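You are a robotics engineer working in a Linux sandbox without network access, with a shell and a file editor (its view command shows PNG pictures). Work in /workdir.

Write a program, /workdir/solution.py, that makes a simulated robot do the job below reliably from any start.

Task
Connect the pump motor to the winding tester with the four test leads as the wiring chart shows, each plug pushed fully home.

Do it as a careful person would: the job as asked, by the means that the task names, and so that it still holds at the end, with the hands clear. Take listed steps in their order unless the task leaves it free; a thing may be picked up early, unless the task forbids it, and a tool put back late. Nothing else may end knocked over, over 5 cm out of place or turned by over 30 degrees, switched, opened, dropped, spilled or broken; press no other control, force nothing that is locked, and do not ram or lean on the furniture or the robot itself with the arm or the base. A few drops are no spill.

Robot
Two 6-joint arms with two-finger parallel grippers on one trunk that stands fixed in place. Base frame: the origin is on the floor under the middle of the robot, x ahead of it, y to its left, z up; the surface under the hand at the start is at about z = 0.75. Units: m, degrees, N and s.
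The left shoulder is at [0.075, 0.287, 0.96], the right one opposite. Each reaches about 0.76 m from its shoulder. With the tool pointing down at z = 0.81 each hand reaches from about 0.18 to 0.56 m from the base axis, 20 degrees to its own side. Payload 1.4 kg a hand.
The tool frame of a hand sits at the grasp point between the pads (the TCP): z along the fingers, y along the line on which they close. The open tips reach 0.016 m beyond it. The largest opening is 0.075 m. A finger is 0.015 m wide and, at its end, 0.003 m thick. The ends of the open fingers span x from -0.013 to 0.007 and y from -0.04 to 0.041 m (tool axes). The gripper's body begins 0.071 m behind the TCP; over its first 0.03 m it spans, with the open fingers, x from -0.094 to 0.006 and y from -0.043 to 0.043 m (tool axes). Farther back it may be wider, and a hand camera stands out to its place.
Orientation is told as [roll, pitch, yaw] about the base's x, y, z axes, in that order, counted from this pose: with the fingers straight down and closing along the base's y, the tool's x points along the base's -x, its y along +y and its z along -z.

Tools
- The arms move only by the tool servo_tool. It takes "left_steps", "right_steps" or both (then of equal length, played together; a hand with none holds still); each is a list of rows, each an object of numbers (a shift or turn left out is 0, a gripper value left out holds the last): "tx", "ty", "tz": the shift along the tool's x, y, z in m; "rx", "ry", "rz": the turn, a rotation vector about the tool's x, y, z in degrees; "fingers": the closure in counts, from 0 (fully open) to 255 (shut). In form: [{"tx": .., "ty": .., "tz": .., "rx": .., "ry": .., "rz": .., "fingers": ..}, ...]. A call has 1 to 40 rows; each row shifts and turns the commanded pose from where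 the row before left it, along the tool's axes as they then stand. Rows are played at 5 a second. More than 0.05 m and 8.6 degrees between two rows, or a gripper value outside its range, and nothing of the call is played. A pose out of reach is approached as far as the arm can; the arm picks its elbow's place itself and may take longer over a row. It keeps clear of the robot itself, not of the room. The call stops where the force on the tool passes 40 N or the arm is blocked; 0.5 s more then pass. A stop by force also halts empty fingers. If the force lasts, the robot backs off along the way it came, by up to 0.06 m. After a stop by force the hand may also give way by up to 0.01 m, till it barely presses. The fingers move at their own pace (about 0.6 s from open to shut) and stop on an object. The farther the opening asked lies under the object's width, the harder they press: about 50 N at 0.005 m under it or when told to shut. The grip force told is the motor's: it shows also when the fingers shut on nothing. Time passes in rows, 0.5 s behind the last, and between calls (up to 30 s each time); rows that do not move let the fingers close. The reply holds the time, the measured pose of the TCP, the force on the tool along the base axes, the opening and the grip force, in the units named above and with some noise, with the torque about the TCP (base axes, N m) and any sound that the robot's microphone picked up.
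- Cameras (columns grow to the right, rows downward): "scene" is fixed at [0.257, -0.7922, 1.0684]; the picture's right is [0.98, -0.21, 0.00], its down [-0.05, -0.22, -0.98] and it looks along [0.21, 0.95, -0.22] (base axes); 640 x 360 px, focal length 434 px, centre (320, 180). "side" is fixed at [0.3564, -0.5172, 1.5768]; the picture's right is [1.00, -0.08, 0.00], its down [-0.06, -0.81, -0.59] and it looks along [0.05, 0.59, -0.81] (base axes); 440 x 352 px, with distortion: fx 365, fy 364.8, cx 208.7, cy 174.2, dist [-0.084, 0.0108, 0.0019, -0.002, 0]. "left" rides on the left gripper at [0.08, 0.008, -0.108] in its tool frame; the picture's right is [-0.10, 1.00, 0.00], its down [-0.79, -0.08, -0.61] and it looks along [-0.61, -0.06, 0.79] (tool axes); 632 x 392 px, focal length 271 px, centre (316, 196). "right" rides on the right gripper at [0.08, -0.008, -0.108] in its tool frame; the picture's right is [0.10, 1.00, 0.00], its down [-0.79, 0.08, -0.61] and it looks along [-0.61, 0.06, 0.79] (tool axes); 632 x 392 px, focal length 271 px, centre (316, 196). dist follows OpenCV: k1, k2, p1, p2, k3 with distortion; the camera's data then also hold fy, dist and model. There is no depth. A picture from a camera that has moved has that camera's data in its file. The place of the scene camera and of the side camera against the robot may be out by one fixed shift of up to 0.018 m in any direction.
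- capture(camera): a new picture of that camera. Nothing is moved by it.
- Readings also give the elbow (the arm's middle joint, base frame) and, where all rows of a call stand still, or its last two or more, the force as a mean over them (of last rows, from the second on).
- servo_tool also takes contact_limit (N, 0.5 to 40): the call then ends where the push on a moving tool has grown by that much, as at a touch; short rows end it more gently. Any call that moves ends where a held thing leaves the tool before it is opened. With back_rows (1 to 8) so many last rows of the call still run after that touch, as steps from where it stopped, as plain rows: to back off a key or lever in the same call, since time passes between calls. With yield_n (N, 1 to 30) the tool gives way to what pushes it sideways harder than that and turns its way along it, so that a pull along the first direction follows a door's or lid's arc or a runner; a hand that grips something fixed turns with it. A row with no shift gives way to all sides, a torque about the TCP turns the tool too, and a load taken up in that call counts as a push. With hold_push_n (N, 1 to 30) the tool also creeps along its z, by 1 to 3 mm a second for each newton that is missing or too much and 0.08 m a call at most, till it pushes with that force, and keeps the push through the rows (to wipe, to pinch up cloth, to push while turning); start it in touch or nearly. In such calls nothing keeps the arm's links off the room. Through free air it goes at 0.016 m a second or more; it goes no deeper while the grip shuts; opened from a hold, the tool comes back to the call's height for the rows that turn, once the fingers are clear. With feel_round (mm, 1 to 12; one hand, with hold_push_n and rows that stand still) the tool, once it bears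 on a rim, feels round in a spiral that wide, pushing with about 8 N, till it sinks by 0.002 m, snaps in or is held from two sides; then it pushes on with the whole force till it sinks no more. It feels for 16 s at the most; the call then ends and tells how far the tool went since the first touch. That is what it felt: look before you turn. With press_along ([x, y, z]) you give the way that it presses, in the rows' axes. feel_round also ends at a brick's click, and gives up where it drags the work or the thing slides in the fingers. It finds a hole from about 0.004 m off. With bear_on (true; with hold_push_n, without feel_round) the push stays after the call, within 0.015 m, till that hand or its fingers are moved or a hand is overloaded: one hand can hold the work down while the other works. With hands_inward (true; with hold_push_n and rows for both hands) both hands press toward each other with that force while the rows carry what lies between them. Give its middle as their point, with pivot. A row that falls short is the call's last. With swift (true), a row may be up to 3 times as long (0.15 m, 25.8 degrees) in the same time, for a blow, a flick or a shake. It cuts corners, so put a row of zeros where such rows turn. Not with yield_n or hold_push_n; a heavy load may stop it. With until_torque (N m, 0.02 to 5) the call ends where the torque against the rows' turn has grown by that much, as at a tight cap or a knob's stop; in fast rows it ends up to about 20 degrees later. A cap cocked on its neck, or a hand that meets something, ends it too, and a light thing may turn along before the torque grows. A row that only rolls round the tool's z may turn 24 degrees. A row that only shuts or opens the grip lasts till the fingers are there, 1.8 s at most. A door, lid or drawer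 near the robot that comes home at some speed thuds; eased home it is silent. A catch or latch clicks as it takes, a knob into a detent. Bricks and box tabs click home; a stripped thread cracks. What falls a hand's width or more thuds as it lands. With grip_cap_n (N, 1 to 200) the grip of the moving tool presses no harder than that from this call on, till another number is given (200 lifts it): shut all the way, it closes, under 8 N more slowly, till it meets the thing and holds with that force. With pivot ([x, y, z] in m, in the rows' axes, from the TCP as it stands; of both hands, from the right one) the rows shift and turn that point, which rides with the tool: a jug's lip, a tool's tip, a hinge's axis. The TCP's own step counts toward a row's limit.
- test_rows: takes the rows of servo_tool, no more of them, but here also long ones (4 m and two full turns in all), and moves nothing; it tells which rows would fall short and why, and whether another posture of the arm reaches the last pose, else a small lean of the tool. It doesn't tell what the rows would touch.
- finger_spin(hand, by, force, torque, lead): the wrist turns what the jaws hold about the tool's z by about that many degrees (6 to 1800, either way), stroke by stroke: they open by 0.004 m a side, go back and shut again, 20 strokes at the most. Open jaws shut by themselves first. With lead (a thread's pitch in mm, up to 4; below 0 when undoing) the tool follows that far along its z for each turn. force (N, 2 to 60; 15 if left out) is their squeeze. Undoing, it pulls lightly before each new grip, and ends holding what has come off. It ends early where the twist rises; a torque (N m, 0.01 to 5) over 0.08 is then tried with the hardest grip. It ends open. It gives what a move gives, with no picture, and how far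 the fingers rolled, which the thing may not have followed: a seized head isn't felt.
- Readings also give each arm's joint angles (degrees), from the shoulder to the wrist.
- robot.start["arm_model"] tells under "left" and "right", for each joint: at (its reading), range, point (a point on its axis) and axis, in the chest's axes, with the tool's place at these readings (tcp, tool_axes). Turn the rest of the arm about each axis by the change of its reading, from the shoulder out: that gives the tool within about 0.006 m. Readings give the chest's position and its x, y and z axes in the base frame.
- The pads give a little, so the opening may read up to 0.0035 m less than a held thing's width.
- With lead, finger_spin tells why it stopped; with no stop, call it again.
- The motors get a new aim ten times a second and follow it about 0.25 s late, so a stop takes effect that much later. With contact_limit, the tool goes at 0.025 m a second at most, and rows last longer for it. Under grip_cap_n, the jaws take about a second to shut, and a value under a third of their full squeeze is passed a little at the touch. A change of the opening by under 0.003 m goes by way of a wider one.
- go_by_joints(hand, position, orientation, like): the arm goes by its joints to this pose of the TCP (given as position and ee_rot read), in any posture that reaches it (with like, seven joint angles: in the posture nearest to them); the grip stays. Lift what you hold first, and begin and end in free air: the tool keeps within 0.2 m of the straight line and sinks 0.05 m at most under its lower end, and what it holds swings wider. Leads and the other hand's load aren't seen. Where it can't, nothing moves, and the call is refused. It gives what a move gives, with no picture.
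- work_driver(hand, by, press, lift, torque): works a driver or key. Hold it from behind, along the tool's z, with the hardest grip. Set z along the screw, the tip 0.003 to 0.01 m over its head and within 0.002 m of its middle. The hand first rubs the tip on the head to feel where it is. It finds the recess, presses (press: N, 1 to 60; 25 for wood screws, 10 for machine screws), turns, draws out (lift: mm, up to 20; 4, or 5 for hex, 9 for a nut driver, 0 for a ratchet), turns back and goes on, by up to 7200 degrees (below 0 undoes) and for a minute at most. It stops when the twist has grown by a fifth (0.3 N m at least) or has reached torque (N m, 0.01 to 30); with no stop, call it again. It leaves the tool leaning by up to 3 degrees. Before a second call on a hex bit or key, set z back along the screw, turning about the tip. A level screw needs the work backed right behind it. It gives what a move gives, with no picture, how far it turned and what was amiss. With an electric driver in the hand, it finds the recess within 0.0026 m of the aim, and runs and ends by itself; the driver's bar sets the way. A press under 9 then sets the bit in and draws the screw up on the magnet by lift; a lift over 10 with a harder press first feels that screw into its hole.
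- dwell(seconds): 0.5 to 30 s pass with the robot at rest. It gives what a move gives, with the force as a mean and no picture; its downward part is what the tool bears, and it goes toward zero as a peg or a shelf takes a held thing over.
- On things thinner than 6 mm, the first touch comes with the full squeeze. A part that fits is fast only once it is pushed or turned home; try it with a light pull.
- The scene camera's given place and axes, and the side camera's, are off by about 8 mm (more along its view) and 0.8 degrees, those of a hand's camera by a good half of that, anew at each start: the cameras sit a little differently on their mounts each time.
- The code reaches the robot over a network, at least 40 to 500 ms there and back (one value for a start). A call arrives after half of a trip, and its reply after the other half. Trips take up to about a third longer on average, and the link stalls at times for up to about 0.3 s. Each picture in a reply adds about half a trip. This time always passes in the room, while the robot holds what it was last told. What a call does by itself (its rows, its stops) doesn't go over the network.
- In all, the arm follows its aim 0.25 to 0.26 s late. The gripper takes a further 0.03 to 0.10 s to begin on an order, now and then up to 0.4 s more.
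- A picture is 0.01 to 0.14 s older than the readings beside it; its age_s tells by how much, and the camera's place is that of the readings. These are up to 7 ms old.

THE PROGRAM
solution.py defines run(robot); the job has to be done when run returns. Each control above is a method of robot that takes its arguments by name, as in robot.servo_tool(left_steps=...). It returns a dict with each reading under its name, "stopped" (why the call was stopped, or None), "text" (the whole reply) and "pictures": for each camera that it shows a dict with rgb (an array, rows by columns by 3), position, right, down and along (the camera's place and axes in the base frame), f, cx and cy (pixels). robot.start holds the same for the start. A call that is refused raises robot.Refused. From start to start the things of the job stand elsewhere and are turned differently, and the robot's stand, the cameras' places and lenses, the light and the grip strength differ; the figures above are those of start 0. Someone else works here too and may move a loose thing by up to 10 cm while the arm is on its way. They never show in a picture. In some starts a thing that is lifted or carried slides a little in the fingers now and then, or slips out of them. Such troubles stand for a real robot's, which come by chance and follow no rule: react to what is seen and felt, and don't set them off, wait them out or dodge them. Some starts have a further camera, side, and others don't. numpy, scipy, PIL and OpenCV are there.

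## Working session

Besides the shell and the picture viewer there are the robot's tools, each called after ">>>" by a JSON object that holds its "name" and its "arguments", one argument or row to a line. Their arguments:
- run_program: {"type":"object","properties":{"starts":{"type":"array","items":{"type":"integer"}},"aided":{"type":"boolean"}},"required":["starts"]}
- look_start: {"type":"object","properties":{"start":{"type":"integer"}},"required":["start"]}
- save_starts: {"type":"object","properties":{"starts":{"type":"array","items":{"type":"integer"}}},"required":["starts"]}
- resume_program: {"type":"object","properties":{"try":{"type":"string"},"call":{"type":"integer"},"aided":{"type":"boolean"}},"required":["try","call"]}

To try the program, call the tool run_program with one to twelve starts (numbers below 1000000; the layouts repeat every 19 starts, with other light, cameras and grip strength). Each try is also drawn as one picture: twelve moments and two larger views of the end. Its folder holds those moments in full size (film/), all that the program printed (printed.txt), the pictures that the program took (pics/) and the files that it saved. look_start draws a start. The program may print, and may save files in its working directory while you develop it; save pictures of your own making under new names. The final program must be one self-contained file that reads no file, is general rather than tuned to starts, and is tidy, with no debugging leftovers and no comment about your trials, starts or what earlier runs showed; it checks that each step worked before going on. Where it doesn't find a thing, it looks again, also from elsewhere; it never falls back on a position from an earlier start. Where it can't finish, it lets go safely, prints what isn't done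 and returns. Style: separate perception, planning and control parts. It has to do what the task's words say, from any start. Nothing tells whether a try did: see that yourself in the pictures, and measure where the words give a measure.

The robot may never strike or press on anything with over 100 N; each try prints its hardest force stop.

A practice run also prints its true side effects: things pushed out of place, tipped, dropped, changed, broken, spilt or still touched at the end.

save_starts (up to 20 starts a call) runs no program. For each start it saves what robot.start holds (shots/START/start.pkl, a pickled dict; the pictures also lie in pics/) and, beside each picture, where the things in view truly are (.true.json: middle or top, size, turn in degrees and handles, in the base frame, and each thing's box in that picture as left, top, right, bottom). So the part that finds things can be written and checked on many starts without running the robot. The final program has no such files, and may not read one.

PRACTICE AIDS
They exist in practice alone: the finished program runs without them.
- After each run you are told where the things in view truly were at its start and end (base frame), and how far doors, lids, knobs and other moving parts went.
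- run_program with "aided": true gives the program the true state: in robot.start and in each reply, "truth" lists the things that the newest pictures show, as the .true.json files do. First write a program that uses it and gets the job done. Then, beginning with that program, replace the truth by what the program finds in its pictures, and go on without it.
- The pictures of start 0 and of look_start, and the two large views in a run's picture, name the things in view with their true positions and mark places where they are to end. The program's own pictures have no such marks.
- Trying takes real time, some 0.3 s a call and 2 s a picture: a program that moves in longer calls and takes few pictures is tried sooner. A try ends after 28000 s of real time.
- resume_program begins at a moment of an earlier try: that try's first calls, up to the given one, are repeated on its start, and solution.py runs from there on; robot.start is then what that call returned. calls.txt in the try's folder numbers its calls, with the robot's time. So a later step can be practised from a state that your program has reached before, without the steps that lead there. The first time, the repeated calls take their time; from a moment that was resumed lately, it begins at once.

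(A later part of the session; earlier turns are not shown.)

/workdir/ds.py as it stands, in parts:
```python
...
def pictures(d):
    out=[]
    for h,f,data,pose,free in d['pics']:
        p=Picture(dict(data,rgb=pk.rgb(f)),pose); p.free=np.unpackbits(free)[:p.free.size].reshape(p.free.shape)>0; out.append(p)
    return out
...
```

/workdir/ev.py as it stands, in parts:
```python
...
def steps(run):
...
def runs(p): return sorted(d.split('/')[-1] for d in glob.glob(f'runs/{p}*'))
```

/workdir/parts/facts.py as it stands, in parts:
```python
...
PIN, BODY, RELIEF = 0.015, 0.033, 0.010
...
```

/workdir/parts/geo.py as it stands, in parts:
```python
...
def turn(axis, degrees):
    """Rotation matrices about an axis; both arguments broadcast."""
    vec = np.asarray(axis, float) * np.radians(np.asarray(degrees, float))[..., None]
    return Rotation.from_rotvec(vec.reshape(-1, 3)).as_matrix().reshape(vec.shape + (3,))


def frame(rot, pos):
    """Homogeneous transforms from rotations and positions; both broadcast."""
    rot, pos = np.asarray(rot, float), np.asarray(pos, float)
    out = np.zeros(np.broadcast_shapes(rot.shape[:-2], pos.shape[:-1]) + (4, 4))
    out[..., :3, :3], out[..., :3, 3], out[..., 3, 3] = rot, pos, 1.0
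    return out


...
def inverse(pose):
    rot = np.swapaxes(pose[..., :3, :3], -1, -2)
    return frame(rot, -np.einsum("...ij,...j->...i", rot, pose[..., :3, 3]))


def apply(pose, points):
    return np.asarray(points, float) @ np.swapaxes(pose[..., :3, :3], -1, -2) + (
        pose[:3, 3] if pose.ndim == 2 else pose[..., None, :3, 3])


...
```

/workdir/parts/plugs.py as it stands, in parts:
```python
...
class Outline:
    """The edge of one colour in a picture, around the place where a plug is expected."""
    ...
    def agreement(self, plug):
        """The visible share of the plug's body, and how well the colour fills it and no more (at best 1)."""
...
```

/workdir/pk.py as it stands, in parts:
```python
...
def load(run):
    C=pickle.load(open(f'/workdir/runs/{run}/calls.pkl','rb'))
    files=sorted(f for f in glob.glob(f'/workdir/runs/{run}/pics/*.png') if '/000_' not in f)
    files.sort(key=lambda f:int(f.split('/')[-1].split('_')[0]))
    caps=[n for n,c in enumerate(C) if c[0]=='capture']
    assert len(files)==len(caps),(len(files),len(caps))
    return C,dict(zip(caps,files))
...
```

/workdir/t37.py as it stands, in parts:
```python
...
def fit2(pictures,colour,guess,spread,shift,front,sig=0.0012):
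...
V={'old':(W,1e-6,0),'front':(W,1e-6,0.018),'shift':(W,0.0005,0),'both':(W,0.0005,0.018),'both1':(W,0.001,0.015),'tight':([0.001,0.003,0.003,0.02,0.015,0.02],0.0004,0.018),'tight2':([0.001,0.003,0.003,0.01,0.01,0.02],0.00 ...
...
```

```bash
cd /workdir && cat parts/facts.py parts/plugs.py parts/picture.py parts/debug.py; cat lim.py
```

```text
# ======================================================================================
# The job and the things it is done with
# ======================================================================================

TABLE = 0.75
SOCKETS = {"motor": ("Z2", "PE", "U1", "U2"), "tester": ("MAIN", "AUX", "COM", "EARTH")}
SOCKET_Y = (0.06, 0.02, -0.02, -0.06)
WIRING = {"red": {"motor": "U1", "tester": "MAIN"}, "blue": {"motor": "Z2", "tester": "AUX"},
          "yellow": {"motor": "U2", "tester": "COM"}, "green": {"motor": "PE", "tester": "EARTH"}}
HUES = {"red": (340, 375), "yellow": (36, 62), "green": (115, 168), "blue": (212, 245)}
PLATE_HEIGHT = {"motor": 0.0478, "tester": 0.054}
SEAT_HEIGHT = {"motor": 0.001, "tester": 0.003}

# A plug's frame lies in the middle of its body's front face, with z along the pin.
PIN, BODY, RELIEF = 0.015, 0.033, 0.010
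LYING = TABLE + 0.0065

# Sections of a finger in the tool's frame: z, back x, front x, thickness.
FINGER = np.array([[0.0165, -0.003, 0.006, 0.003], [0.010, -0.013, 0.006, 0.004], [-0.013, -0.031, 0.006, 0.0065],
                   [-0.050, -0.060, 0.008, 0.022], [-0.071, -0.094, 0.008, 0.022]])
FINGERTIP = np.array([0.0058, 0.0015, 0.016])
FULL_GAP = 0.075
PAD_END = np.array([[x, y, 0.016] for x in (-0.013, 0.0065) for y in (-0.017, 0.017)])


def finger_sections(gap):
    """The corners of both fingers' sections, indexed by finger, section and corner."""
    return np.array([[[[x, side * (gap / 2 + y), z] for x in (back, front) for y in (0, thickness)]
                      for z, back, front, thickness in FINGER] for side in (-1, 1)])


def hand_hulls(gap):
    """Convex pieces of a gripper in the tool's frame."""
    pieces = [finger[part].reshape(-1, 3) for finger in finger_sections(gap) for part in (np.s_[:3], np.s_[2:])]
    return pieces + [box_corners((-0.094, -0.05, -0.10), (0.008, 0.05, -0.062))]


# Boxes (low and high corner) in the frame of each device's plate, and in the base frame.
DEVICE_BOXES = {
    "motor": [((-0.041, -0.09, -0.1), (0.024, 0.09, 0.0)), ((-0.068, -0.112, -0.1), (0.1, 0.112, -0.041)),
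              ((0.026, -0.105, -0.1), (0.095, 0.1, 0.03))],
    "tester": [((-0.046, -0.096, -0.1), (0.068, 0.096, 0.0)), ((-0.04, -0.115, -0.1), (0.06, 0.115, -0.047)),
               ((0.028, -0.096, -0.1), (0.068, 0.096, 0.038))]}
CHART_BOX = ((0.1, -1.0, -0.1), (1.0, 1.0, 0.4))
STAND_BOX = ((-0.3, -0.5, 0.0), (0.165, 0.5, 0.865))


def prism(radius, sides, front, back):
    ring = heading(np.arange(sides) * 360.0 / sides) * radius
    return np.vstack([ring + Z * front, ring + Z * back])


PLUG_HULLS = [prism(0.0075, 6, 0.0, -BODY), prism(0.004, 8, -BODY, -BODY - RELIEF),
              prism(0.0021, 6, -BODY - RELIEF, -BODY - RELIEF - 0.008)]
LYING_SPREAD = np.array([0.01, 0.0015, 0.01, 0.04, 0.3, 0.15])
HELD_SPREAD = np.array([0.0015, 0.005, 0.005, 0.15, 0.04, 0.03])
STANDING_SPREAD = np.array([0.0008, 0.0008, 0.006, 0.05, 0.05, 0.3])


def lying_plug(face, degrees):
    """The pose of a plug that lies on one of its flats with its pin pointing this way; its y is up."""
    along = heading(degrees)
    return frame(np.stack([np.cross(Z, along), Z + 0 * along, along], -1), face)


def standing_plug(face, toward):
    """The pose of a plug with its pin down, as fingers that point `toward` hold it."""
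    return frame(np.array([np.cross(heading(toward), Z), -heading(toward), -Z]).T, face)


def between_fingers(in_hand):
    """A plug's pose in the tool's frame, rolled about its pin so that its x lies the way the fingers close."""
    pin = in_hand[:3, 2]
    up = unit(np.cross(pin, Y * np.sign(in_hand[1, 0])))
    return frame(np.stack([np.cross(up, pin), up, pin], -1), in_hand[:3, 3])


def is_plug(width):
    """Whether fingers that stand this far apart hold a plug's body."""
    return 0.0105 < width < 0.0168


def plug_middle(plug):
    return plug[..., :3, 3] - plug[..., :3, 2] * BODY / 2


class Outline:
    """The edge of one colour in a picture, around the place where a plug is expected."""

    def __init__(self, picture, colour, plug):
        glare = picture.tints[colour] & picture.silhouette([apply(plug, prism(0.005, 8, -0.004, -BODY))])
        self.picture, self.mask = picture, picture.masks[colour] | glare
        self.scale = picture.pixels_per_metre(plug_middle(plug))
        near = picture.silhouette([apply(plug, prism(0.02, 8, 0.012, -BODY - RELIEF - 0.008))])
        self.unknown = ~picture.free | grow(np.any([m for c, m in picture.masks.items() if c != colour], 0), 2)
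        self.unknown[[0, -1]] = self.unknown[:, [0, -1]] = True
        slope = -np.dstack(np.gradient(blur(self.mask.astype(np.float32), 1.5))[::-1])
        points, normals, cut = [], [], []
        for du, dv in ((1, 0), (-1, 0), (0, 1), (0, -1)):
            v, u = np.nonzero((self.mask & near & ~np.roll(self.mask, (-dv, -du), (0, 1)))[1:-1, 1:-1])
            v, u = v + 1, u + 1
            points.append(np.c_[u + du / 2, v + dv / 2])
            normals.append(slope[v, u] + slope[v + dv, u + du] + [1e-3 * du, 1e-3 * dv])
            cut.append(self.unknown[v + dv, u + du])
        self.points, self.normals, self.cut = np.vstack(points), unit(np.vstack(normals)), np.concatenate(cut)

    def misses(self, plug, swell):
        """How far (m) each edge point lies outside the plug's silhouette. Where something may hide
        the rest of the plug, lying inside is no miss."""
        distances = []
        for hull in PLUG_HULLS:
            pixels = self.picture.project(apply(plug, hull))
            corners = pixels[cv2.convexHull(pixels.astype(np.float32), returnPoints=False)[:, 0]]
            edges = np.roll(corners, -1, 0) - corners
            outward = unit(edges[:, ::-1] * [1, -1] + 1e-9)
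            beyond = self.points @ outward.T - np.sum(corners * outward, 1)
            facing = (self.normals @ outward.T > -0.5) | self.cut[:, None]
            distances.append(np.where(facing, beyond, -1e3).max(1))
        miss = (np.min(distances, 0) - swell) / self.scale
        return np.where(self.cut, np.maximum(miss, 0), miss)

    def agreement(self, plug):
        """The visible share of the plug's body, and how well the colour fills it and no more (at best 1)."""
        body = self.picture.silhouette([apply(plug, prism(0.0066, 12, -0.0005, -BODY))])
        whole = 2 * 0.0066 * BODY * self.scale ** 2
        inside = body & (self.mask | ~self.unknown)
        around = self.picture.silhouette([apply(plug, prism(0.012, 12, 0.005, -BODY + 0.004))])
        around &= ~grow(self.picture.silhouette([apply(plug, PLUG_HULLS[0])]), 1 + 0.001 * self.scale) & ~self.unknown
        fill = (self.mask & inside).sum() / max(inside.sum(), 1)
        spill = (self.mask & around).sum() / max(around.sum(), 1)
        return inside.sum() / max(body.sum(), 0.4 * whole), fill - spill


def fit_plug(pictures, colour, guess, spread):
    """Fits the plug's silhouette to its colour in the pictures; `spread` tells how far it may be
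    from the guess along and about its own axes. Returns its pose and the agreement with each picture."""
    outlines = [Outline(picture, colour, guess) for picture in pictures]
    spread = np.r_[spread, [0.5] * len(outlines)]
    pivot = frame(np.eye(3), [0.0, 0.0, -BODY / 2])

    def pose(x):
        return guess @ pivot @ twist(x[:6]) @ inverse(pivot)

    def misses(x):
        found = np.concatenate([outline.misses(pose(x), swell) for outline, swell in zip(outlines, x[6:])])
        return np.r_[x / spread, found / 0.0012], np.r_[np.ones(len(x)), 1 / (1 + (found / gate) ** 2) ** 2]

    x = np.zeros(len(spread))
    for gate in (0.008, 0.004, 0.002, 0.001):
        x = robust_fit(misses, x, np.r_[[1e-5] * 3, [1e-3] * 3, [0.01] * len(outlines)], rounds=3)
    return pose(x), np.array([outline.agreement(pose(x)) for outline in outlines])


def fit_held_plug(pictures, colour, guess, width):
    """Fits a plug that is gripped over its flats or its corners, and may have swung or slid in the fingers."""
    roll = turn(Z, 30.0 if width < 0.0129 else 0.0)
    grip = frame(np.eye(3), [0.0, 0.0, -0.02])
    fits = []
    for swing, slide in ((0, 0), (20, 0), (-20, 0), (0, 0.008), (0, -0.008), (45, 0), (-45, 0)):
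        start = guess @ grip @ frame(turn(X, swing) @ roll, slide * Z) @ inverse(grip)
        plug, seen = fit_plug(pictures, colour, start, HELD_SPREAD)
        fits.append((np.average(seen[:, 1], weights=np.minimum(seen[:, 0], 0.2) + 1e-6), plug, seen))
        if fits[-1][0] > 0.8:
            break
    return max(fits, key=lambda fit: fit[0])[1:]


def find_plugs(picture, colour, low, high):
    """The plugs of this colour that lie on the table between two corners (x, y), each with a score."""
    cell = 0.0015
    x, y = np.meshgrid(np.arange(low[0], high[0], cell), np.arange(low[1], high[1], cell), indexing="ij")
    table = np.dstack([x, y, np.full_like(x, LYING)])
    mask = picture.sample(picture.masks[colour], table)
    metal = picture.sample((picture.saturation < 0.45) & picture.free, table)
    thick = np.argwhere(ndimage.distance_transform_edt(mask > 0.5) * cell > 0.0052)[:4000]
    turns = np.arange(0, 360, 10)

    def mean(image, along, across):
        offsets = np.array([[a, b, 0.0] for a in along for b in across]) / cell
        at = thick[:, None, None] + np.einsum("tij,nj->tni", turn(Z, turns), offsets)[..., :2]
        return ndimage.map_coordinates(image, np.moveaxis(at, -1, 0), order=0).mean(-1)

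    score = (mean(mask, (-0.014, -0.007, 0.007, 0.014), (-0.0045, 0.0045))
             - 0.7 * mean(mask, (0.022, 0.027), (-0.004, 0, 0.004))
             - 0.5 * mean(mask, (-0.023, -0.01, 0.01), (-0.012, 0.012))
             + 0.3 * mean(mask, (-0.021, -0.025, -0.03), (0,))
             + 0.3 * mean(metal, (0.021, 0.024, 0.027), (0,)))
    found = []
    while score.size and score.max() > 0.85:
        i, t = np.unravel_index(score.argmax(), score.shape)
        guess = lying_plug(table[tuple(thick[i])] + heading(turns[t]) * BODY / 2, turns[t])
        plug, [(visible, agreement)] = fit_plug([picture], colour, guess, LYING_SPREAD)
        if visible > 0.6 and agreement > 0.65:
            found.append((plug, visible * agreement * score[i, t]))
        offset = (thick - thick[i]) * cell @ turn(Z, turns[t])[:2, :2]
        score[(np.abs(offset) < [0.026, 0.011]).all(1)] = 0
    return found


def find_cables(picture, colour, plugs):
    """Places (x, y) on the table that show this colour, apart from these plugs."""
    hidden = grow(picture.silhouette([apply(plug, hull) for plug in plugs for hull in PLUG_HULLS[:2]]), 2)
    places = picture.on_level(np.argwhere(picture.masks[colour] & ~hidden)[:, ::-1], TABLE + 0.003)[:, :2]
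    places = places[(np.abs(places - [0.4, 0.0]) < [0.25, 0.6]).all(1)]
    return np.unique(np.round(places / 0.003), axis=0) * 0.003


# ======================================================================================
# Perception
# ======================================================================================

def blur(image, sigma):
    return cv2.GaussianBlur(image, (0, 0), sigma).reshape(image.shape)


def grow(mask, radius):
    size = 2 * int(round(radius)) + 1
    return cv2.dilate(mask.astype(np.uint8), cv2.getStructuringElement(cv2.MORPH_ELLIPSE, (size, size))) > 0


def camera_pose(data):
    axes = np.array([data["right"], data["down"], data["along"]], float).T
    return frame(Rotation.from_matrix(axes).as_matrix(), data["position"])


class Picture:
    """A pinhole picture with the best known pose of its camera."""

    def __init__(self, data, pose):
        self.rgb = np.asarray(data["rgb"], np.float32)
        self.pose = pose
        self.f = float(data["f"])
        self.centre = np.array([data["cx"], data["cy"]]) - 0.5
        self.size = np.array(self.rgb.shape[1::-1])
        self.free = np.ones(self.rgb.shape[:2], bool)
        hue, self.saturation, self.value = cv2.split(cv2.cvtColor(blur(self.rgb, 0.7) / 255, cv2.COLOR_RGB2HSV))
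        self.tints = {colour: (self.saturation > 0.08) & ((hue - low) % 360 < high - low)
                      for colour, (low, high) in HUES.items()}
        self.masks = {colour: tint & (self.saturation > 0.42) & (self.value > 0.08) for colour, tint in self.tints.items()}
        self.masks["blue"] &= ~grow(self.masks["red"], 2)

    def pixels(self, in_camera):
        return in_camera[..., :2] / np.maximum(in_camera[..., 2:], 1e-3) * self.f + self.centre

    def project(self, points):
        return self.pixels((np.asarray(points) - self.pose[:3, 3]) @ self.pose[:3, :3])

    def rays(self, pixels):
        """Directions in the camera's frame, of unit depth."""
        flat = (np.asarray(pixels, float) - self.centre) / self.f
        return np.concatenate([flat, np.ones(flat.shape[:-1] + (1,))], -1)

    def on_level(self, pixels, height):
        rays = self.rays(pixels) @ self.pose[:3, :3].T
        return self.pose[:3, 3] + rays * (height - self.pose[2, 3]) / np.minimum(rays[..., 2:], -1e-3)

    def pixels_per_metre(self, point):
        return self.f / max((point - self.pose[:3, 3]) @ self.pose[:3, 2], 0.02)

    def sample(self, image, points):
        """The image's values at a grid of points; 0 outside the picture."""
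        uv = self.project(points).astype(np.float32)
        return cv2.remap(image.astype(np.float32), uv[..., 0], uv[..., 1], cv2.INTER_LINEAR)

    def silhouette(self, hulls):
        mask = np.zeros(self.free.shape, np.uint8)
        for points in hulls:
            if ((points - self.pose[:3, 3]) @ self.pose[:3, 2]).max() > 0.02:
                corners = np.int32(np.clip(self.project(points), -8000, 8000) * 8)
                cv2.fillConvexPoly(mask, cv2.convexHull(corners), 1, shift=3)
        return mask > 0

    def cover(self, hulls, margin):
        """Marks what these convex things may hide."""
        self.free &= ~grow(self.silhouette(hulls), margin)

    def anchor(self, known, in_camera, information):
        """Corrects the camera's pose by a thing of known pose that was measured in the picture."""
        expected = inverse(self.pose) @ known
        prior = np.diag(1 / np.array([0.003, 0.003, 0.003, 0.01, 0.01, 0.01]) ** 2)
        change = np.linalg.solve(information + prior, information @ untwist(inverse(expected) @ in_camera))
        self.pose = known @ inverse(expected @ twist(change))


def find_fingertips(pictures, mount):
    """The open fingers' tips, as points of the tool's frame and rays of its camera. The fingers are
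    the grey shapes that stay in place while the background changes."""
    picture = pictures[0]
    vivid = np.minimum(np.max([p.saturation * p.value / (p.value + 0.04) for p in pictures], 0), 0.45)
    found = []
    for side, sections in zip((-1, 1), finger_sections(FULL_GAP)):
        tip = (FINGERTIP + [0, FULL_GAP / 2, 0]) * [1, side, 1]
        expected = picture.pixels(apply(inverse(mount), tip))
        corners = picture.pixels(apply(inverse(mount), sections[:3].reshape(-1, 3))) - expected + [16, 10]
        wedge = np.zeros((36, 33), np.uint8)
        cv2.fillConvexPoly(wedge, cv2.convexHull(np.int32(corners * 8)), 255, cv2.LINE_AA, 3)
        left, top = np.maximum(expected - [56, 50], 0).astype(int)
        score = cv2.matchTemplate(vivid[top:top + 116, left:left + 113], -wedge.astype(np.float32), cv2.TM_CCOEFF_NORMED)
        score = cv2.resize(score, None, fx=5, fy=5, interpolation=cv2.INTER_CUBIC)
        if score.max() < 0.75:
            return None
        at = (np.array(np.unravel_index(score.argmax(), score.shape))[::-1] - 2) / 5
        found.append((tip, picture.rays(at + [left + 16, top + 10])))
    return tuple(map(np.array, zip(*found)))


import pickle, time, traceback
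np.set_printoptions(precision=4, suppress=True, linewidth=220)
DBG = {"n": 0, "log": None, "calls": [], "img": 0, "t0": time.time()}


def trace(*a):
    if DBG["log"] is None: DBG["log"] = open("trace.txt", "w")
    print("[%d]" % DBG["n"], *[np.round(v, 4) if isinstance(v, float) else str(v).replace("\n", "") for v in a], file=DBG["log"], flush=True)


def overlay(pictures, plug):
    ims = []
    for p in pictures:
        c = np.clip(p.project(plug_middle(plug)), [70, 70], p.size - 70).astype(int)
        im = p.rgb.copy(); im[~p.free] = im[~p.free] * 0.85 + [25, 0, 25]
        im = cv2.resize(im[c[1] - 70:c[1] + 70, c[0] - 70:c[0] + 70], None, fx=3, fy=3, interpolation=cv2.INTER_CUBIC)
        for hull in PLUG_HULLS[:2] + [prism(0.002, 8, PIN, 0)]:
            uv = (p.project(apply(plug, hull)) - c + 70) * 3 + 1
            cv2.polylines(im, [cv2.convexHull(np.int32(uv * 8))], True, (255, 0, 255), 1, cv2.LINE_8, 3)
        ims.append(im)
    DBG["img"] += 1
    cv2.imwrite("ov_%03d_%d.jpg" % (DBG["n"], DBG["img"]), np.clip(np.hstack(ims)[..., ::-1], 0, 255).astype(np.uint8))


def debug_locate(job):
    try: job.locate()
    except Setback as s: trace("locate failed", s)


class Spy:
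    def __init__(s, robot):
        s.robot = robot; s.start = robot.start; s.Refused = robot.Refused
        DBG["calls"].append(("start", {}, {k: v for k, v in robot.start.items()}))

    def __getattr__(s, name):
        def call(**k):
            r = getattr(s.robot, name)(**k); DBG["n"] += 1
            DBG["calls"].append((name, k, {a: ({c: {x: y for x, y in p.items() if x != "rgb"} for c, p in v.items()} if a == "pictures" else v) for a, v in r.items()}))
            if name == "servo_tool":
                hs = [h for h in HANDS if h + "_steps" in k]
                extra = [l for l in r["text"].split("\n") if not l.startswith(("left", "right", "chest", "clock", "stopped"))]
                trace("  servo", hs, len(k[hs[0] + "_steps"]), {a: b for a, b in k.items() if "steps" not in a and a != "press_along"} or "", "t", r["clock"], [(r[h + "_position"], r[h + "_wrist_force"], r[h + "_finger_gap"]) for h in hs], (r["stopped"] or "")[:100], extra or "")
            elif "truth" in r:
                now = {(t["name"][0], tuple(t["centre"]), t["yaw"], t["tilt"]) for t in r["truth"] if t["name"].endswith("plug")}
                trace("  capture", k["camera"], sorted(now - DBG.setdefault("seen", set()))); DBG["seen"] |= now
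            else:
                trace("  " + name, k)
            return r
        return call


plain_run = run


def run(robot):
    robot = Spy(robot)
    try:
        plain_run(robot)
    except Exception:
        trace("CRASH", traceback.format_exc()); print("CRASH")
    finally:
        trace("END", time.time() - DBG["t0"], time.process_time())
        pickle.dump(DBG["calls"], open("calls.pkl", "wb"))


ENDS[:] = ENDS[:3]
Job.inspect = lambda self: None
```

```bash
cd /workdir && cat t37.py ds.py mkds.py sm.sh t34.py t33.py ev.py; cat parts/geo.py
```

```text
from ds import *
from multiprocessing import Pool
def fit2(pictures,colour,guess,spread,shift,front,sig=0.0012):
    O=[Outline(p,colour,guess) for p in pictures]
    for o in O:
        if front:
            a,b=o.picture.project(apply(guess,[[0,0,0],[0,0,-front]])); keep=(o.points-b)@(a-b)>0
            o.points,o.normals,o.cut=o.points[keep],o.normals[keep],o.cut[keep]
    base=[o.points.copy() for o in O]
    spread=np.r_[spread,np.concatenate([[0.5,shift*o.scale,shift*o.scale] for o in O])]
    pivot=frame(np.eye(3),[0,0,-0.026])
    pose=lambda x: guess@pivot@twist(x[:6])@inverse(pivot)
    def misses(x):
        f=[]
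        for o,b,n in zip(O,base,x[6:].reshape(-1,3)):
            o.points=b+n[1:]; f.append(o.misses(pose(x),n[0]))
        f=np.concatenate(f)
        return np.r_[x/spread,f/sig],np.r_[np.ones(len(x)),1/(1+(f/gate)**2)**2]
    x=np.zeros(len(spread))
    for gate in (0.008,0.004,0.002,0.001): x=robust_fit(misses,x,np.r_[[1e-5]*3,[1e-3]*3,[0.01]*3*len(O)],rounds=3)
    return pose(x),x
W=[0.0015,0.005,0.005,0.3,0.04,0.03]
V={'old':(W,1e-6,0),'front':(W,1e-6,0.018),'shift':(W,0.0005,0),'both':(W,0.0005,0.018),'both1':(W,0.001,0.015),'tight':([0.001,0.003,0.003,0.02,0.015,0.02],0.0004,0.018),'tight2':([0.001,0.003,0.003,0.01,0.01,0.02],0.0004,0.018)}
def one(d):
    P=pictures(d); g=d['tool']@d['hold']@frame(turn(Z,30.0*(d['width']<0.0129)),np.zeros(3)); r={}
    for k,v in V.items():
        plug,x=fit2(P,d['end'][0],g,*v); rel=inverse(d['tool']@d['hold'])@plug
        r[k]=np.r_[np.degrees(rel[1,2]),np.degrees(rel[0,2]),1000*(apply(plug,-0.009*Z)-d['socket']+[0,0,SEAT_HEIGHT[d['end'][1]]]-d['centre']),1000*rel[:3,3]]
    return r
if __name__=='__main__':
    D=[d for d in pickle.load(open('ds012.pkl','rb')) if d['kind'] in('high','low') and d['centre'] is not None and not (d['run'][-3:]=='103' and 120<d['n']<270)]
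    R=Pool(2).map(one,D); np.set_printoptions(precision=2,suppress=True,linewidth=200)
    for k in V:
        a=np.array([r[k] for r in R]); m=np.median(a,0); print(k.ljust(7),'median',m,'\n        sd    ',1.48*np.median(abs(a-m),0),'max',abs(a-m).max(0)[:5])
from fake import *
import solution as S
def pictures(d):
    out=[]
    for h,f,data,pose,free in d['pics']:
        p=Picture(dict(data,rgb=pk.rgb(f)),pose); p.free=np.unpackbits(free)[:p.free.size].reshape(p.free.shape)>0; out.append(p)
    return out
def upright_crop(p,plug,w=0.011,top=-0.016,bot=0.021,cell=0.0002):
    view=unit(plug[:3,3]-p.pose[:3,3]); side=unit(np.cross(plug[:3,2],view))
    a,b=np.meshgrid(np.arange(top,bot,cell),np.arange(-w,w,cell),indexing='ij')
    return p.sample(p.rgb,plug[:3,3]+a[...,None]*plug[:3,2]+b[...,None]*side)
"""dataset of the pairs of pictures of held plugs"""
from fake import *
import ev, solution as S
S.trace=lambda *a:None
def one(run):
    R=Replay(run); J=R.J; out=[]
    for s in ev.steps(run):
        hand,end=s['hand'],s['end']; J.drift={}; k=0
        hold=grasp_pose(lying_plug([0,0,LYING],0.0),*s['grasp'])[1]
        E=s['ev']
        for i,e in enumerate(E):
            if e[1]=='reseat': break
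            if e[1]!='locate' or 'tip' not in e[2]: continue
            n=e[0]; pics=[]
            for m in (n-1,n):
                R.shot(m); h=R.C[m][1]['camera']; p=J.anchored_look(h,end[1])
                pics.append((h,R.F[m],{a:R.C[m][2]['pictures'][h][a] for a in('f','cx','cy')},p.pose,np.packbits(p.free)))
            prev=[x[1] for x in E[:i] if x[1] in('dipped','eased','pushed','locate','touch')][-1]
            kind={'touch':'high','dipped':'dip','eased':'end','pushed':'end','locate':'low'}[prev]
            T=[t for m in (n,n-1) for t in R.C[m][2].get('truth',[]) if t['name']==end[0]+' test plug' and t['centre'][2]>0.80]
            true=R.true[end[1]]+[0,SOCKET_Y[SOCKETS[end[1]].index(WIRING[end[0]][end[1]])],0]
            t=min(T,key=lambda t:np.linalg.norm(np.array(t['centre'])-true-[0,0,0.03])) if T else None
            out.append(dict(run=run,n=n,step=s['n'],hand=hand,end=end,kind=kind,pics=pics,tool=J.true_tool(hand),raw=J.arms.tool(hand),hold=hold,width=float(e[2].split()[2]),socket=J.room.socket(*end),
                            centre=t and np.array(t['centre'])-true,tilt=t and t['tilt']))
    return out
if __name__=='__main__':
    from multiprocessing import Pool
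    D=sum(Pool(2).map(one,ev.runs(sys.argv[1])),[]); pickle.dump(D,open(f'ds{sys.argv[1]}.pkl','wb')); print(len(D))
#!/bin/sh
# short summary of runs
for d in "$@"; do echo "== $d $(grep -E 'END' runs/$d/trace.txt)"; grep -E "STEP|SETBACK|CRASH|CAUGHT|MISSED|HOME|reseat|pushed|passed its limit|left the tool|leaves|thud|laid|blocked" runs/$d/trace.txt | python3 -c "
import sys,re
out=''
for l in sys.stdin:
    n=re.match(r'\[(\d+)\]',l); n=n[1] if n else '?'
    if 'STEP' in l:
        m=re.search(r\"STEP (\S+) \('(\w+)', '(\w+)'\) (\w+)\",l); out+='\n[%s] %s-%s %s c%.1f%s: '%(n,m[2],m[3][0],m[4][0].upper(),float(m[1]),'' if l.strip().endswith('False') else ' MOVE')
    elif 'MISSED' in l: out+='x'
    elif 'CAUGHT' in l: out+='O '
    elif 'pushed' in l: w=l.split(); out+=w[2]+('! ' if w[3]=='True' else ' ')
    elif 'HOME' in l: out+='HOME '
    elif 'reseat' in l: out+='\n   [%s] reseat '%n
    elif 'laid' in l: out+='laid '
    elif 'SETBACK' in l: out+='<%s:%s> '%(n,l.split('SETBACK ')[1].strip()[:50])
    elif 'thud' in l: out+='THUD%s '%n
    elif 'passed its limit' in l: out+='FSTOP%s '%n
    elif 'left the tool' in l: out+='LOST%s '%n
    else: out+=l[:150]
print(out.strip())
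"; done
from ev import *
rows=[]
for r in runs(sys.argv[1]):
    for s in steps(r):
        ev=s['ev']
        for i,e in enumerate(ev):
            if e[1] not in('CAUGHT','MISSED'): continue
            back=ev[:i][::-1]; g=lambda k,j=0:vecs([x for x in back if x[1]==k][j][2])
            rd=g('ready'); dp=g('dipped')[0]; loc=g('locate'); hov=g('locate',1)
            F=[x for x in back if x[1]=='servo'][0][2]; F=vecs(F)[1]
            res='miss'
            if e[1]=='CAUGHT':
                P=[]
                for f in ev[i+1:]:
                    if f[1]=='seat': break
                    if f[1]=='pushed': P.append(f[2].split())
                res='snap'+P[-1][2] if P[-1][3]=='True' else 'FAIL'
            land=rd[0]+rd[1][:2]
            rows.append((res,loc[0][2],f"{r[-3:]} {e[0]:3d} {s['end'][0][0]}{s['end'][1][0]}{s['hand'][0]} {res:6s} ready{land} z{rd[1][2]:.1f} dip{dp-np.r_[rd[1][:2],0]} vis{loc[0]} tilt{np.degrees(loc[1][:2])} hovtilt{np.degrees(hov[1][:2])} ag{np.round(100*hov[2][[1,3]]).astype(int)} F{F}"))
for x in sorted(rows,key=lambda x:(x[0][:4],x[1])): print(x[2].replace('[ ','[').replace('  ',' '))
from ev import *
for r in runs(sys.argv[1]):
    for s in steps(r):
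        ev=s['ev']
        for i,e in enumerate(ev):
            if e[1]!='CAUGHT': continue
            loc=vecs(ev[i-1][2]); out=f"{r[-3:]} {e[0]:3d} {s['end'][0][0]}{s['end'][1][0]} {s['hand'][0]} tip{loc[0]} tilt{np.degrees(loc[1][:2])}"
            for f in ev[i+1:]:
                if f[1]=='pushed':
                    v=vecs(f[2]); w=f[2].split(); out+=f"\n      {w[2]}{'!' if w[3]=='True' else ' '} d{v[0]} rot{v[1]} F{v[2] if len(v)>2 else ''}"
                if f[1]=='eased': v=vecs(f[2]); out+=f" | eased d{v[0]} F{v[1] if len(v)>1 else ''}"
                if f[1]=='locate' and 'tip' in f[2]: v=vecs(f[2]); out+=f"\n      end tip{v[0]} tilt{np.degrees(v[1][:2])} moved{v[3][:3]}{np.degrees(v[3][3:5]/1000)}"
                if f[1]=='seat': v=vecs(f[2]); out+=f" seat{v[0]} {np.array(f[2].split()[-2:],float)*100}"; break
            if len(sys.argv)<3 or r[-3:] in sys.argv[2:]: print(out)
import re,sys,glob,numpy as np
np.set_printoptions(precision=1,suppress=True,linewidth=200,sign=' ',floatmode='fixed')
def vecs(l): return [np.array([float(x) for x in v.replace(',',' ').split()]) for v in re.findall(r'\[([-\d\.e+ ,]+)\]',l)[1:]]
def steps(run):
    cur=None
    for l in open(f'runs/{run}/trace.txt'):
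        m=re.match(r'\[(\d+)\] +(\w+)',l)
        if not m: continue
        if m[2]=='STEP':
            if cur: yield cur
            k=re.search(r"\('(\w+)', '(\w+)'\) (\w+)",l); v=vecs(l)
            cur=dict(run=run,n=int(m[1]),end=(k[1],k[2]),hand=k[3],grasp=v[1],place=v[0],ev=[])
        elif cur: cur['ev'].append((int(m[1]),m[2],l))
    if cur: yield cur
def runs(p): return sorted(d.split('/')[-1] for d in glob.glob(f'runs/{p}*'))
import base64
import itertools
import zlib
from collections import Counter, namedtuple

import cv2
import numpy as np
from scipy import ndimage
from scipy.optimize import least_squares
from scipy.spatial.transform import Rotation

# ======================================================================================
# Geometry
# ======================================================================================

X, Y, Z = np.eye(3)
HANDS = ("left", "right")
SIDE = {"left": 1, "right": -1}
OTHER = {"left": "right", "right": "left"}


def unit(v):
    v = np.asarray(v, float)
    return v / (np.linalg.norm(v, axis=-1, keepdims=True) + 1e-15)


def turn(axis, degrees):
    """Rotation matrices about an axis; both arguments broadcast."""
    vec = np.asarray(axis, float) * np.radians(np.asarray(degrees, float))[..., None]
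    return Rotation.from_rotvec(vec.reshape(-1, 3)).as_matrix().reshape(vec.shape + (3,))


def frame(rot, pos):
    """Homogeneous transforms from rotations and positions; both broadcast."""
    rot, pos = np.asarray(rot, float), np.asarray(pos, float)
    out = np.zeros(np.broadcast_shapes(rot.shape[:-2], pos.shape[:-1]) + (4, 4))
    out[..., :3, :3], out[..., :3, 3], out[..., 3, 3] = rot, pos, 1.0
    return out


def twist(v):
    """The transform of a shift (m) and a rotation vector (rad), six numbers in all."""
    v = np.asarray(v, float)
    return frame(Rotation.from_rotvec(v[..., 3:]).as_matrix(), v[..., :3])


def untwist(pose):
    return np.concatenate([pose[..., :3, 3], Rotation.from_matrix(pose[..., :3, :3]).as_rotvec()], -1)


def inverse(pose):
    rot = np.swapaxes(pose[..., :3, :3], -1, -2)
    return frame(rot, -np.einsum("...ij,...j->...i", rot, pose[..., :3, 3]))


def apply(pose, points):
    return np.asarray(points, float) @ np.swapaxes(pose[..., :3, :3], -1, -2) + (
        pose[:3, 3] if pose.ndim == 2 else pose[..., None, :3, 3])


def shifted(pose, shift):
    return frame(pose[..., :3, :3], pose[..., :3, 3] + shift)


def heading(degrees):
    a = np.radians(degrees)
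    return np.stack([np.cos(a), np.sin(a), np.zeros_like(a)], -1)


def azimuth(v):
    return np.degrees(np.arctan2(v[..., 1], v[..., 0]))


def wrap(degrees):
    return (degrees + 180.0) % 360.0 - 180.0


def angle_between(a, b):
    return np.degrees(np.arccos(np.clip(np.sum(unit(a) * unit(b), -1), -1, 1)))


def hand_rotation(toward, tilt, lean=0.0):
    """Fingers down with the camera on the side `toward` (an azimuth), then the fingers
    tilted that way by `tilt` and leant sideways about that direction by `lean`."""
    return turn(Z, toward) @ turn(X, lean) @ turn(Y, -np.asarray(tilt, float)) @ np.diag([1.0, -1, -1])


def box_corners(low, high):
    return np.array(list(itertools.product(*zip(low, high))))


def robust_fit(misses, start, steps, rounds=6):
    """Gauss-Newton on `misses(x)`, which gives the misses and a weight for each."""
    x = np.array(start, float)
    for _ in range(rounds):
        miss, weight = misses(x)
        slopes = np.array([misses(x + steps * e)[0] - miss for e in np.eye(len(x))])
        x -= steps * np.linalg.solve(slopes * weight @ slopes.T + 1e-12 * np.eye(len(x)), slopes @ (weight * miss))
    return x


def straight_line(start, goal, step, max_turn=8.0):
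    """Evenly spaced poses after `start` up to `goal`."""
    spin = Rotation.from_matrix(start[:3, :3].T @ goal[:3, :3]).as_rotvec()
    shift = goal[:3, 3] - start[:3, 3]
    count = int(np.ceil(max(np.linalg.norm(shift) / step, np.degrees(np.linalg.norm(spin)) / max_turn, 1)))
    share = np.arange(1, count + 1)[:, None] / count
    return frame(start[:3, :3] @ Rotation.from_rotvec(share * spin).as_matrix(), start[:3, 3] + share * shift)


class Kinematics:
    """Forward and closed-form inverse kinematics of one arm; joint angles in degrees."""

    JOINTS = [0, 1, 3, 4, 5, 6]
    STRAIGHT_UP = np.array([0.0, 0, 0, 0, 90, 0])

    def __init__(self, model, chest, side):
        self.side = side
        self.at = np.array(model["at"])[self.JOINTS]
        self.low, self.high = np.array(model["range"])[self.JOINTS].T
        self.points = np.array(model["point"])[self.JOINTS] + chest
        self.axes = unit(np.array(model["axis"])[self.JOINTS])
        self.tool = frame(Rotation.from_matrix(np.array(model["tool_axes"]).T).as_matrix(),
                          np.array(model["tcp"]) + chest)
        tool, p, _ = self.chain(self.STRAIGHT_UP)
        self.shoulder = np.array([p[0, 0], p[0, 1], p[1, 2]])
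        self.shoulder_offset = p[1, 0] - p[0, 0]
        self.upper = p[2, 2] - p[1, 2]
        self.fore = np.linalg.norm(p[3] - p[2])
        self.fore_angle = np.arctan2(p[2, 0] - p[3, 0], p[3, 2] - p[2, 2])
        self.wrist = p[4, 2] - p[3, 2]
        self.wrist_in_tool = np.array([p[5, 0] - tool[0, 3], 0.0, p[4, 2] - tool[2, 3]])

    def chain(self, q):
        """The tool's pose, a point on each joint's axis and these axes."""
        q = np.asarray(q, float)
        pose, points, axes = np.eye(4), [], []
        for i, (point, axis) in enumerate(zip(self.points, self.axes)):
            rot = turn(axis, q[..., i] - self.at[i])
            pose = pose @ frame(rot, point - rot @ point)
            points.append(pose[..., :3, :3] @ point + pose[..., :3, 3])
            axes.append(pose[..., :3, :3] @ axis)
        return pose @ self.tool, np.stack(points, -2), np.stack(axes, -2)

    def forward(self, q):
        return self.chain(q)[0]

    def levers(self, q):
        """The lever of the hand's weight about each joint."""
        tool, points, axes = self.chain(q)
        return np.sum(axes * np.cross(apply(tool, [[-0.04, 0.0, -0.10]]) - points, -Z), -1)

    def solve(self, pose):
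        """Joint angles for tool poses and their least distance from a limit (negative: out of reach)."""
        d = pose[..., :3, :3] @ self.wrist_in_tool + pose[..., :3, 3] - self.shoulder
        yaw = azimuth(d)
        rot = turn(Z, -yaw) @ pose[..., :3, :3]
        sideways = np.degrees(np.arcsin(np.clip(rot[..., 1, 2], -1, 1)))
        pitch = np.arctan2(rot[..., 0, 2], rot[..., 2, 2])
        rest = turn(X, sideways) @ turn(Y, -np.degrees(pitch)) @ rot
        roll = np.degrees(np.arctan2(rest[..., 1, 0], rest[..., 0, 0]))
        out = np.hypot(d[..., 0], d[..., 1]) - self.shoulder_offset - self.wrist * np.sin(pitch)
        up = d[..., 2] - self.wrist * np.cos(pitch)
        cosine = (out ** 2 + up ** 2 - self.upper ** 2 - self.fore ** 2) / (2 * self.upper * self.fore)
        bend = np.arccos(np.clip(cosine, -1, 1))
        lift = np.arctan2(out, up) - np.arctan2(self.fore * np.sin(bend), self.upper + self.fore * np.cos(bend))
        elbow = bend + self.fore_angle
        q = np.stack([-self.side * yaw, np.degrees(lift), np.degrees(elbow), wrap(np.degrees(pitch - lift - elbow)),
                      90.0 + self.side * sideways, -self.side * roll], -1)
        margin = np.minimum(self.margin(q), np.degrees(bend) - 15.0)
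        return q, np.where(np.abs(cosine) <= 1, margin, -90.0)

    def margin(self, q):
        return np.minimum(q - self.low, self.high - q).min(-1)
```

```bash
cd /workdir && cat > t38.py <<'EOF'
from t37 import *
import ev
def one(d):
    P=pictures(d); g=d['tool']@d['hold']@frame(turn(Z,30.0*(d['width']<0.0129)),np.zeros(3))
    plug,x=fit2(P,d['end'][0],g,*V['tight']); rel=inverse(d['tool']@d['hold'])@plug
    ag=[Outline(p,d['end'][0],plug).agreement(plug) for p in P]
    return 1000*(apply(plug,PIN*Z)-d['socket']),1000*rel[:3,3],np.array(ag).ravel(),np.degrees(plug[:2,2]),1000*(apply(d['tool']@d['hold'],PIN*Z)-d['socket'])
if __name__=='__main__':
    D=pickle.load(open('ds012.pkl','rb'))
    R=Pool(2).map(one,D); pickle.dump(R,open('t38.pkl','wb'))
EOF
time python3 t38.py
cat > t39.py <<'EOF'
import pickle,numpy as np,ev
np.set_printoptions(precision=1,suppress=True,linewidth=200,sign=' ',floatmode='fixed')
D=pickle.load(open('ds012.pkl','rb')); R=pickle.load(open('t38.pkl','rb'))
res={}
for r in ev.runs('012'):
    for s in ev.steps(r):
        E=s['ev']
        for i,e in enumerate(E):
            if e[1] not in('CAUGHT','MISSED'): continue
            out='miss'
            if e[1]=='CAUGHT':
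                P=[]
                for f in E[i+1:]:
                    if f[1]=='seat': break
                    if f[1]=='pushed': P.append(f[2].split())
                out='snap'+P[-1][2] if P[-1][3]=='True' else 'FAIL'
            res[r,e[0]]=out
rows=[]
for i,(d,r) in enumerate(zip(D,R)):
    if d['kind']!='dip': continue
    p,pr=D[i-1],R[i-1]
    tz=None if d['centre'] is None else 1000*d['centre'][2]-9-15-(1 if d['end'][1]=='motor' else 3)
    rows.append((res.get((d['run'],d['n']),'?')[:4],r[0][2],f"{d['run'][-3:]} {d['n']:3d} {d['end'][0][0]}{d['end'][1][0]}{d['hand'][0]} {res.get((d['run'],d['n'])):6s} tip{r[0]} true z {tz and round(tz,1)} xy {d['centre'] is not None and 1000*d['centre'][:2]} dhold{r[1]-pr[1]} hold{pr[1]} ag{np.round(100*r[2]).astype(int)} tilt {d['tilt']}"))
for x in sorted(rows): print(x[2].replace('[ ','[').replace('  ',' '))
EOF
python3 t39.py
```

```text
103 266 rmr FAIL  tip[-1.7 -0.3 -4.3] true z -0.8 xy [1.0 0.0] dhold[0.1 -1.5 -3.9] hold[-0.0 1.3 6.8] ag[98 81 49 77] tilt 6
104 187 rtl FAIL  tip[-3.6 -0.8 -4.2] true z -1.0 xy [-1.2 -2.0] dhold[-0.0 0.2 0.0] hold[0.1 -0.6 -1.3] ag[ 99 100  18  97] tilt 5
101 44 rmr FAIL  tip[3.2 0.5 -3.1] true z -1.8 xy [0.0 1.0] dhold[-0.0 3.0 0.4] hold[0.4 1.9 -1.4] ag[90 98 70 83] tilt 15
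107 271 yml FAIL  tip[3.2 -1.0 -2.7] true z -0.8 xy [2.0 -1.0] dhold[0.0 0.2 -0.0] hold[0.5 0.8 2.2] ag[ 98 100  43 100] tilt 5
108 43 rml FAIL  tip[2.2 0.6 -2.6] true z -0.8 xy [1.0 1.0] dhold[-0.0 0.0 -0.2] hold[0.4 1.2 1.0] ag[ 98 100  37  99] tilt 3
108 95 rml FAIL  tip[-11.5  2.1 -1.3] true z -3.8 xy [0.0 -1.0] dhold[0.1 0.2 -0.1] hold[0.4 1.0 -0.6] ag[100  98  43  98] tilt 30
103 251 rmr miss  tip[-0.8 -0.3 -6.1] true z -3.8 xy [2.0 0.0] dhold[0.1 -0.2 -3.8] hold[-0.0 1.1 5.9] ag[98 85 49 79] tilt 6
103 259 rmr miss  tip[-0.7 -0.4 -5.9] true z -3.8 xy [2.0 0.0] dhold[0.1 -0.6 -4.3] hold[-0.1 1.6 6.2] ag[97 85 47 79] tilt 6
104 179 rtl miss  tip[1.3 0.6 -4.7] true z -2.0 xy [0.8 1.0] dhold[0.0 0.0 0.1] hold[0.1 -0.3 -1.4] ag[ 98  99  17 100] tilt 1
109 122 rtl miss  tip[-0.0 2.7 -4.1] true z -1.0 xy [1.8 1.0] dhold[-0.1 -0.3 -0.1] hold[0.1 0.8 0.1] ag[ 99 100  38  99] tilt 4
103 243 rmr miss  tip[3.5 -0.9 -3.4] true z -0.8 xy [1.0 0.0] dhold[0.2 -2.0 0.6] hold[-0.1 2.2 1.2] ag[97 87 41 65] tilt 6
107 262 yml miss  tip[4.7 -0.1 -2.7] true z -0.8 xy [3.0 -1.0] dhold[-0.3 0.3 -0.1] hold[0.6 0.5 2.2] ag[ 99 100  45  96] tilt 7
101 94 yml miss  tip[-2.2 -2.3 -2.6] true z -0.8 xy [0.0 -3.0] dhold[-0.1 -0.5 0.3] hold[0.5 1.7 -2.0] ag[100 100  36 100] tilt 6
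111 61 rml miss  tip[2.0 0.7 -2.5] true z -0.8 xy [1.0 1.0] dhold[0.0 -0.2 -0.1] hold[-0.1 -0.7 0.5] ag[ 98 100  35  99] tilt 6
111 43 rml miss  tip[3.1 1.7 -2.5] true z -0.8 xy [1.0 2.0] dhold[-0.0 -0.6 -0.2] hold[-0.0 -0.4 0.5] ag[ 97 100  34  98] tilt 6
103 225 rmr miss  tip[17.1 0.8 -2.5] true z 10.2 xy [-1.0 3.0] dhold[-0.4 1.0 4.4] hold[-0.2 1.1 9.4] ag[99 56 63 61] tilt 31
111 52 rml miss  tip[0.2 -2.9 -2.4] true z -0.8 xy [-1.0 -2.0] dhold[0.0 0.2 -0.2] hold[-0.1 -1.0 0.5] ag[ 98 100  35  98] tilt 5
104 134 rml miss  tip[4.7 0.5 -2.4] true z -0.8 xy [4.0 -0.0] dhold[0.1 0.0 -0.1] hold[-0.0 1.4 -0.6] ag[ 98 100  31  99] tilt 3
110 87 yml miss  tip[0.8 1.2 -2.3] true z -1.8 xy [3.0 1.0] dhold[0.0 -0.3 -0.1] hold[0.2 1.8 -0.2] ag[ 99 100  38 100] tilt 3
101 85 yml miss  tip[3.9 0.8 -2.2] true z -0.8 xy [5.0 1.0] dhold[0.0 0.4 -0.3] hold[0.5 1.5 -1.7] ag[ 99 100  32 100] tilt 1
103 216 rmr miss  tip[10.0 5.5 -2.0] true z -2.8 xy [2.0 2.0] dhold[-3.4  1.6 -10.5] hold[-0.0 1.8 10.2] ag[92 60 37 71] tilt 25
108 86 rml miss  tip[-14.4  3.7 -1.5] true z -3.8 xy [-1.0 2.0] dhold[0.1 0.2 0.0] hold[0.4 1.0 -0.6] ag[ 99  99  46 100] tilt 32
106 80 rtl miss  tip[1.4 1.4 -1.1] true z 1.0 xy [0.8 1.0] dhold[0.2 -0.8 0.3] hold[0.1 0.6 -0.3] ag[99 99 33 97] tilt 0
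103 234 rmr miss  tip[3.8 -4.4 1.4] true z 5.2 xy [1.0 -1.0] dhold[0.6 -1.8 -8.2] hold[-0.5 2.6 11.4] ag[97 76 41 65] tilt 10
102 121 rml snap17 tip[-0.6 0.0 -5.3] true z -3.8 xy [1.0 -0.0] dhold[0.1 -0.6 0.1] hold[-0.2 1.1 -2.3] ag[98 99 29 99] tilt 3
103 363 rtr snap17 tip[-0.4 0.8 -5.3] true z -2.0 xy [-0.2 -0.0] dhold[0.0 0.3 -0.1] hold[0.1 -0.2 0.3] ag[ 98 100  32 100] tilt 3
111 104 rtl snap17 tip[-1.1 -0.3 -5.3] true z -2.0 xy [1.8 -0.0] dhold[-0.1 -0.2 0.1] hold[0.0 -0.1 -0.5] ag[ 99 100  23  95] tilt 7
100 83 rtl snap17 tip[-1.0 0.6 -4.9] true z -2.0 xy [0.8 1.0] dhold[-0.1 -0.5 0.0] hold[0.2 1.7 -0.6] ag[ 99 100  36  98] tilt 3
105 440 rtr snap17 tip[0.8 -0.2 -4.9] true z -3.0 xy [-0.2 -0.0] dhold[-0.0 -0.7 0.2] hold[0.2 0.5 0.3] ag[ 96  99  41 100] tilt 0
109 43 rml snap17 tip[1.7 0.1 -4.9] true z -3.8 xy [0.0 -1.0] dhold[-0.1 0.4 -0.0] hold[0.1 3.0 2.6] ag[ 97 100  31  99] tilt 1
108 132 yml snap23 tip[-1.8 0.3 -4.7] true z -3.8 xy [3.0 -0.0] dhold[-0.1 0.7 0.1] hold[0.6 2.3 1.7] ag[ 99 100  56 100] tilt 7
102 155 rtl snap23 tip[-1.6 -0.8 -4.7] true z -2.0 xy [0.8 -0.0] dhold[-0.1 -0.4 0.1] hold[0.0 1.7 0.9] ag[ 97 100  41  99] tilt 6
100 117 yml snap17 tip[-0.8 0.3 -4.6] true z -3.8 xy [1.0 1.0] dhold[-0.0 0.2 -0.6] hold[0.3 2.5 0.6] ag[ 99 100  31 100] tilt 2
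105 207 rmr snap17 tip[0.3 0.4 -4.6] true z -3.8 xy [2.0 0.0] dhold[-0.3 -1.0 0.0] hold[0.2 2.2 1.4] ag[ 98  99  30 100] tilt 4
102 86 yml snap17 tip[-0.4 -0.1 -4.5] true z -3.8 xy [1.0 1.0] dhold[0.0 0.0 -0.4] hold[0.2 1.9 -0.8] ag[ 99 100  32  99] tilt 3
101 103 yml snap23 tip[-0.8 0.2 -4.5] true z -2.8 xy [3.0 -0.0] dhold[0.0 0.0 0.4] hold[0.3 1.6 -1.9] ag[100 100  37 100] tilt 6
109 164 yml snap17 tip[-0.4 0.1 -4.5] true z -2.8 xy [1.0 0.0] dhold[0.0 0.2 -0.4] hold[0.0 1.0 0.4] ag[ 99 100  36 100] tilt 2
111 168 yml snap23 tip[-0.2 0.3 -4.4] true z -3.8 xy [2.0 -1.0] dhold[-0.3 -0.2 -0.2] hold[0.2 2.6 0.1] ag[99 99 36 99] tilt 5
107 45 rml snap17 tip[-0.7 0.6 -4.3] true z -2.8 xy [1.0 0.0] dhold[-0.1 0.3 -0.3] hold[0.0 0.2 -1.3] ag[96 99 27 88] tilt 2
107 225 rtr snap23 tip[-2.6 -0.3 -4.2] true z -1.0 xy [0.8 -1.0] dhold[-0.0 0.2 0.0] hold[-0.0 -1.6 0.7] ag[ 99 100  40  97] tilt 7
110 94 yml snap23 tip[-0.4 -0.1 -4.0] true z -2.8 xy [1.0 0.0] dhold[-0.0 -0.5 0.0] hold[0.2 1.6 -0.2] ag[ 99 100  37 100] tilt 3
101 180 rtl snap23 tip[-0.6 2.3 -3.7] true z -1.0 xy [0.8 2.0] dhold[-0.1 -0.2 -0.1] hold[0.3 1.9 -1.0] ag[ 97 100  35  98] tilt 5
106 123 yml snap23 tip[-1.4 0.1 -3.6] true z -2.8 xy [2.0 1.0] dhold[-0.0 0.1 -0.5] hold[0.2 1.7 0.3] ag[ 99 100  49 100] tilt 8
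103 180 yml snap23 tip[0.8 1.4 -3.5] true z -1.8 xy [0.0 -1.0] dhold[-0.1 -0.3 -0.1] hold[-0.0 -1.0 1.2] ag[74 92 38 88] tilt 6
104 87 yml snap17 tip[0.3 0.7 -3.3] true z -1.8 xy [2.0 1.0] dhold[-0.1 -0.3 -0.2] hold[0.2 1.5 -0.5] ag[ 99 100  39 100] tilt 3
100 45 rml snap28 tip[0.9 1.7 -3.3] true z -1.8 xy [1.0 0.0] dhold[-0.2 -0.1 -0.3] hold[0.1 1.7 0.1] ag[ 98 100  34  99] tilt 3
105 157 ymr snap17 tip[1.5 0.8 -3.3] true z -1.8 xy [1.0 -1.0] dhold[0.2 -0.9 -0.2] hold[0.4 0.2 0.2] ag[ 99 100  35 100] tilt 1
109 129 rtl snap17 tip[-0.6 0.7 -3.3] true z -0.0 xy [0.8 -0.0] dhold[-0.0 -0.3 0.1] hold[0.0 0.8 -0.0] ag[ 99 100  35  99] tilt 4
106 45 rml snap23 tip[1.1 1.2 -3.2] true z -1.8 xy [1.0 2.0] dhold[-0.0 0.3 0.1] hold[-0.0 1.7 0.6] ag[ 99 100  29  98] tilt 2
110 177 rtl snap17 tip[1.6 0.2 -3.1] true z -0.0 xy [2.8 1.0] dhold[0.0 -0.3 0.1] hold[-0.2 0.7 1.1] ag[ 99 100  40  96] tilt 1
110 140 rml snap23 tip[1.0 1.0 -3.0] true z -1.8 xy [2.0 1.0] dhold[0.0 -0.1 -0.2] hold[-0.2 1.3 0.5] ag[ 98 100  38  98] tilt 1
104 142 rml snap23 tip[-0.4 -1.3 -3.0] true z -1.8 xy [-1.0 -1.0] dhold[0.0 -0.2 -0.2] hold[-0.0 1.3 -0.6] ag[ 97 100  32  99] tilt 2
106 89 rtl snap17 tip[2.8 0.5 -2.7] true z -1.0 xy [1.8 1.0] dhold[0.2 -1.2 0.4] hold[0.1 0.5 -0.2] ag[99 99 33 95] tilt 1
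111 68 rml snap17 tip[-0.7 -1.7 -2.7] true z -1.8 xy [0.0 -1.0] dhold[0.1 0.0 -0.3] hold[-0.1 -0.7 0.5] ag[98 99 36 99] tilt 1
real	0m10.090s
user	0m19.351s
sys	0m0.193s
```

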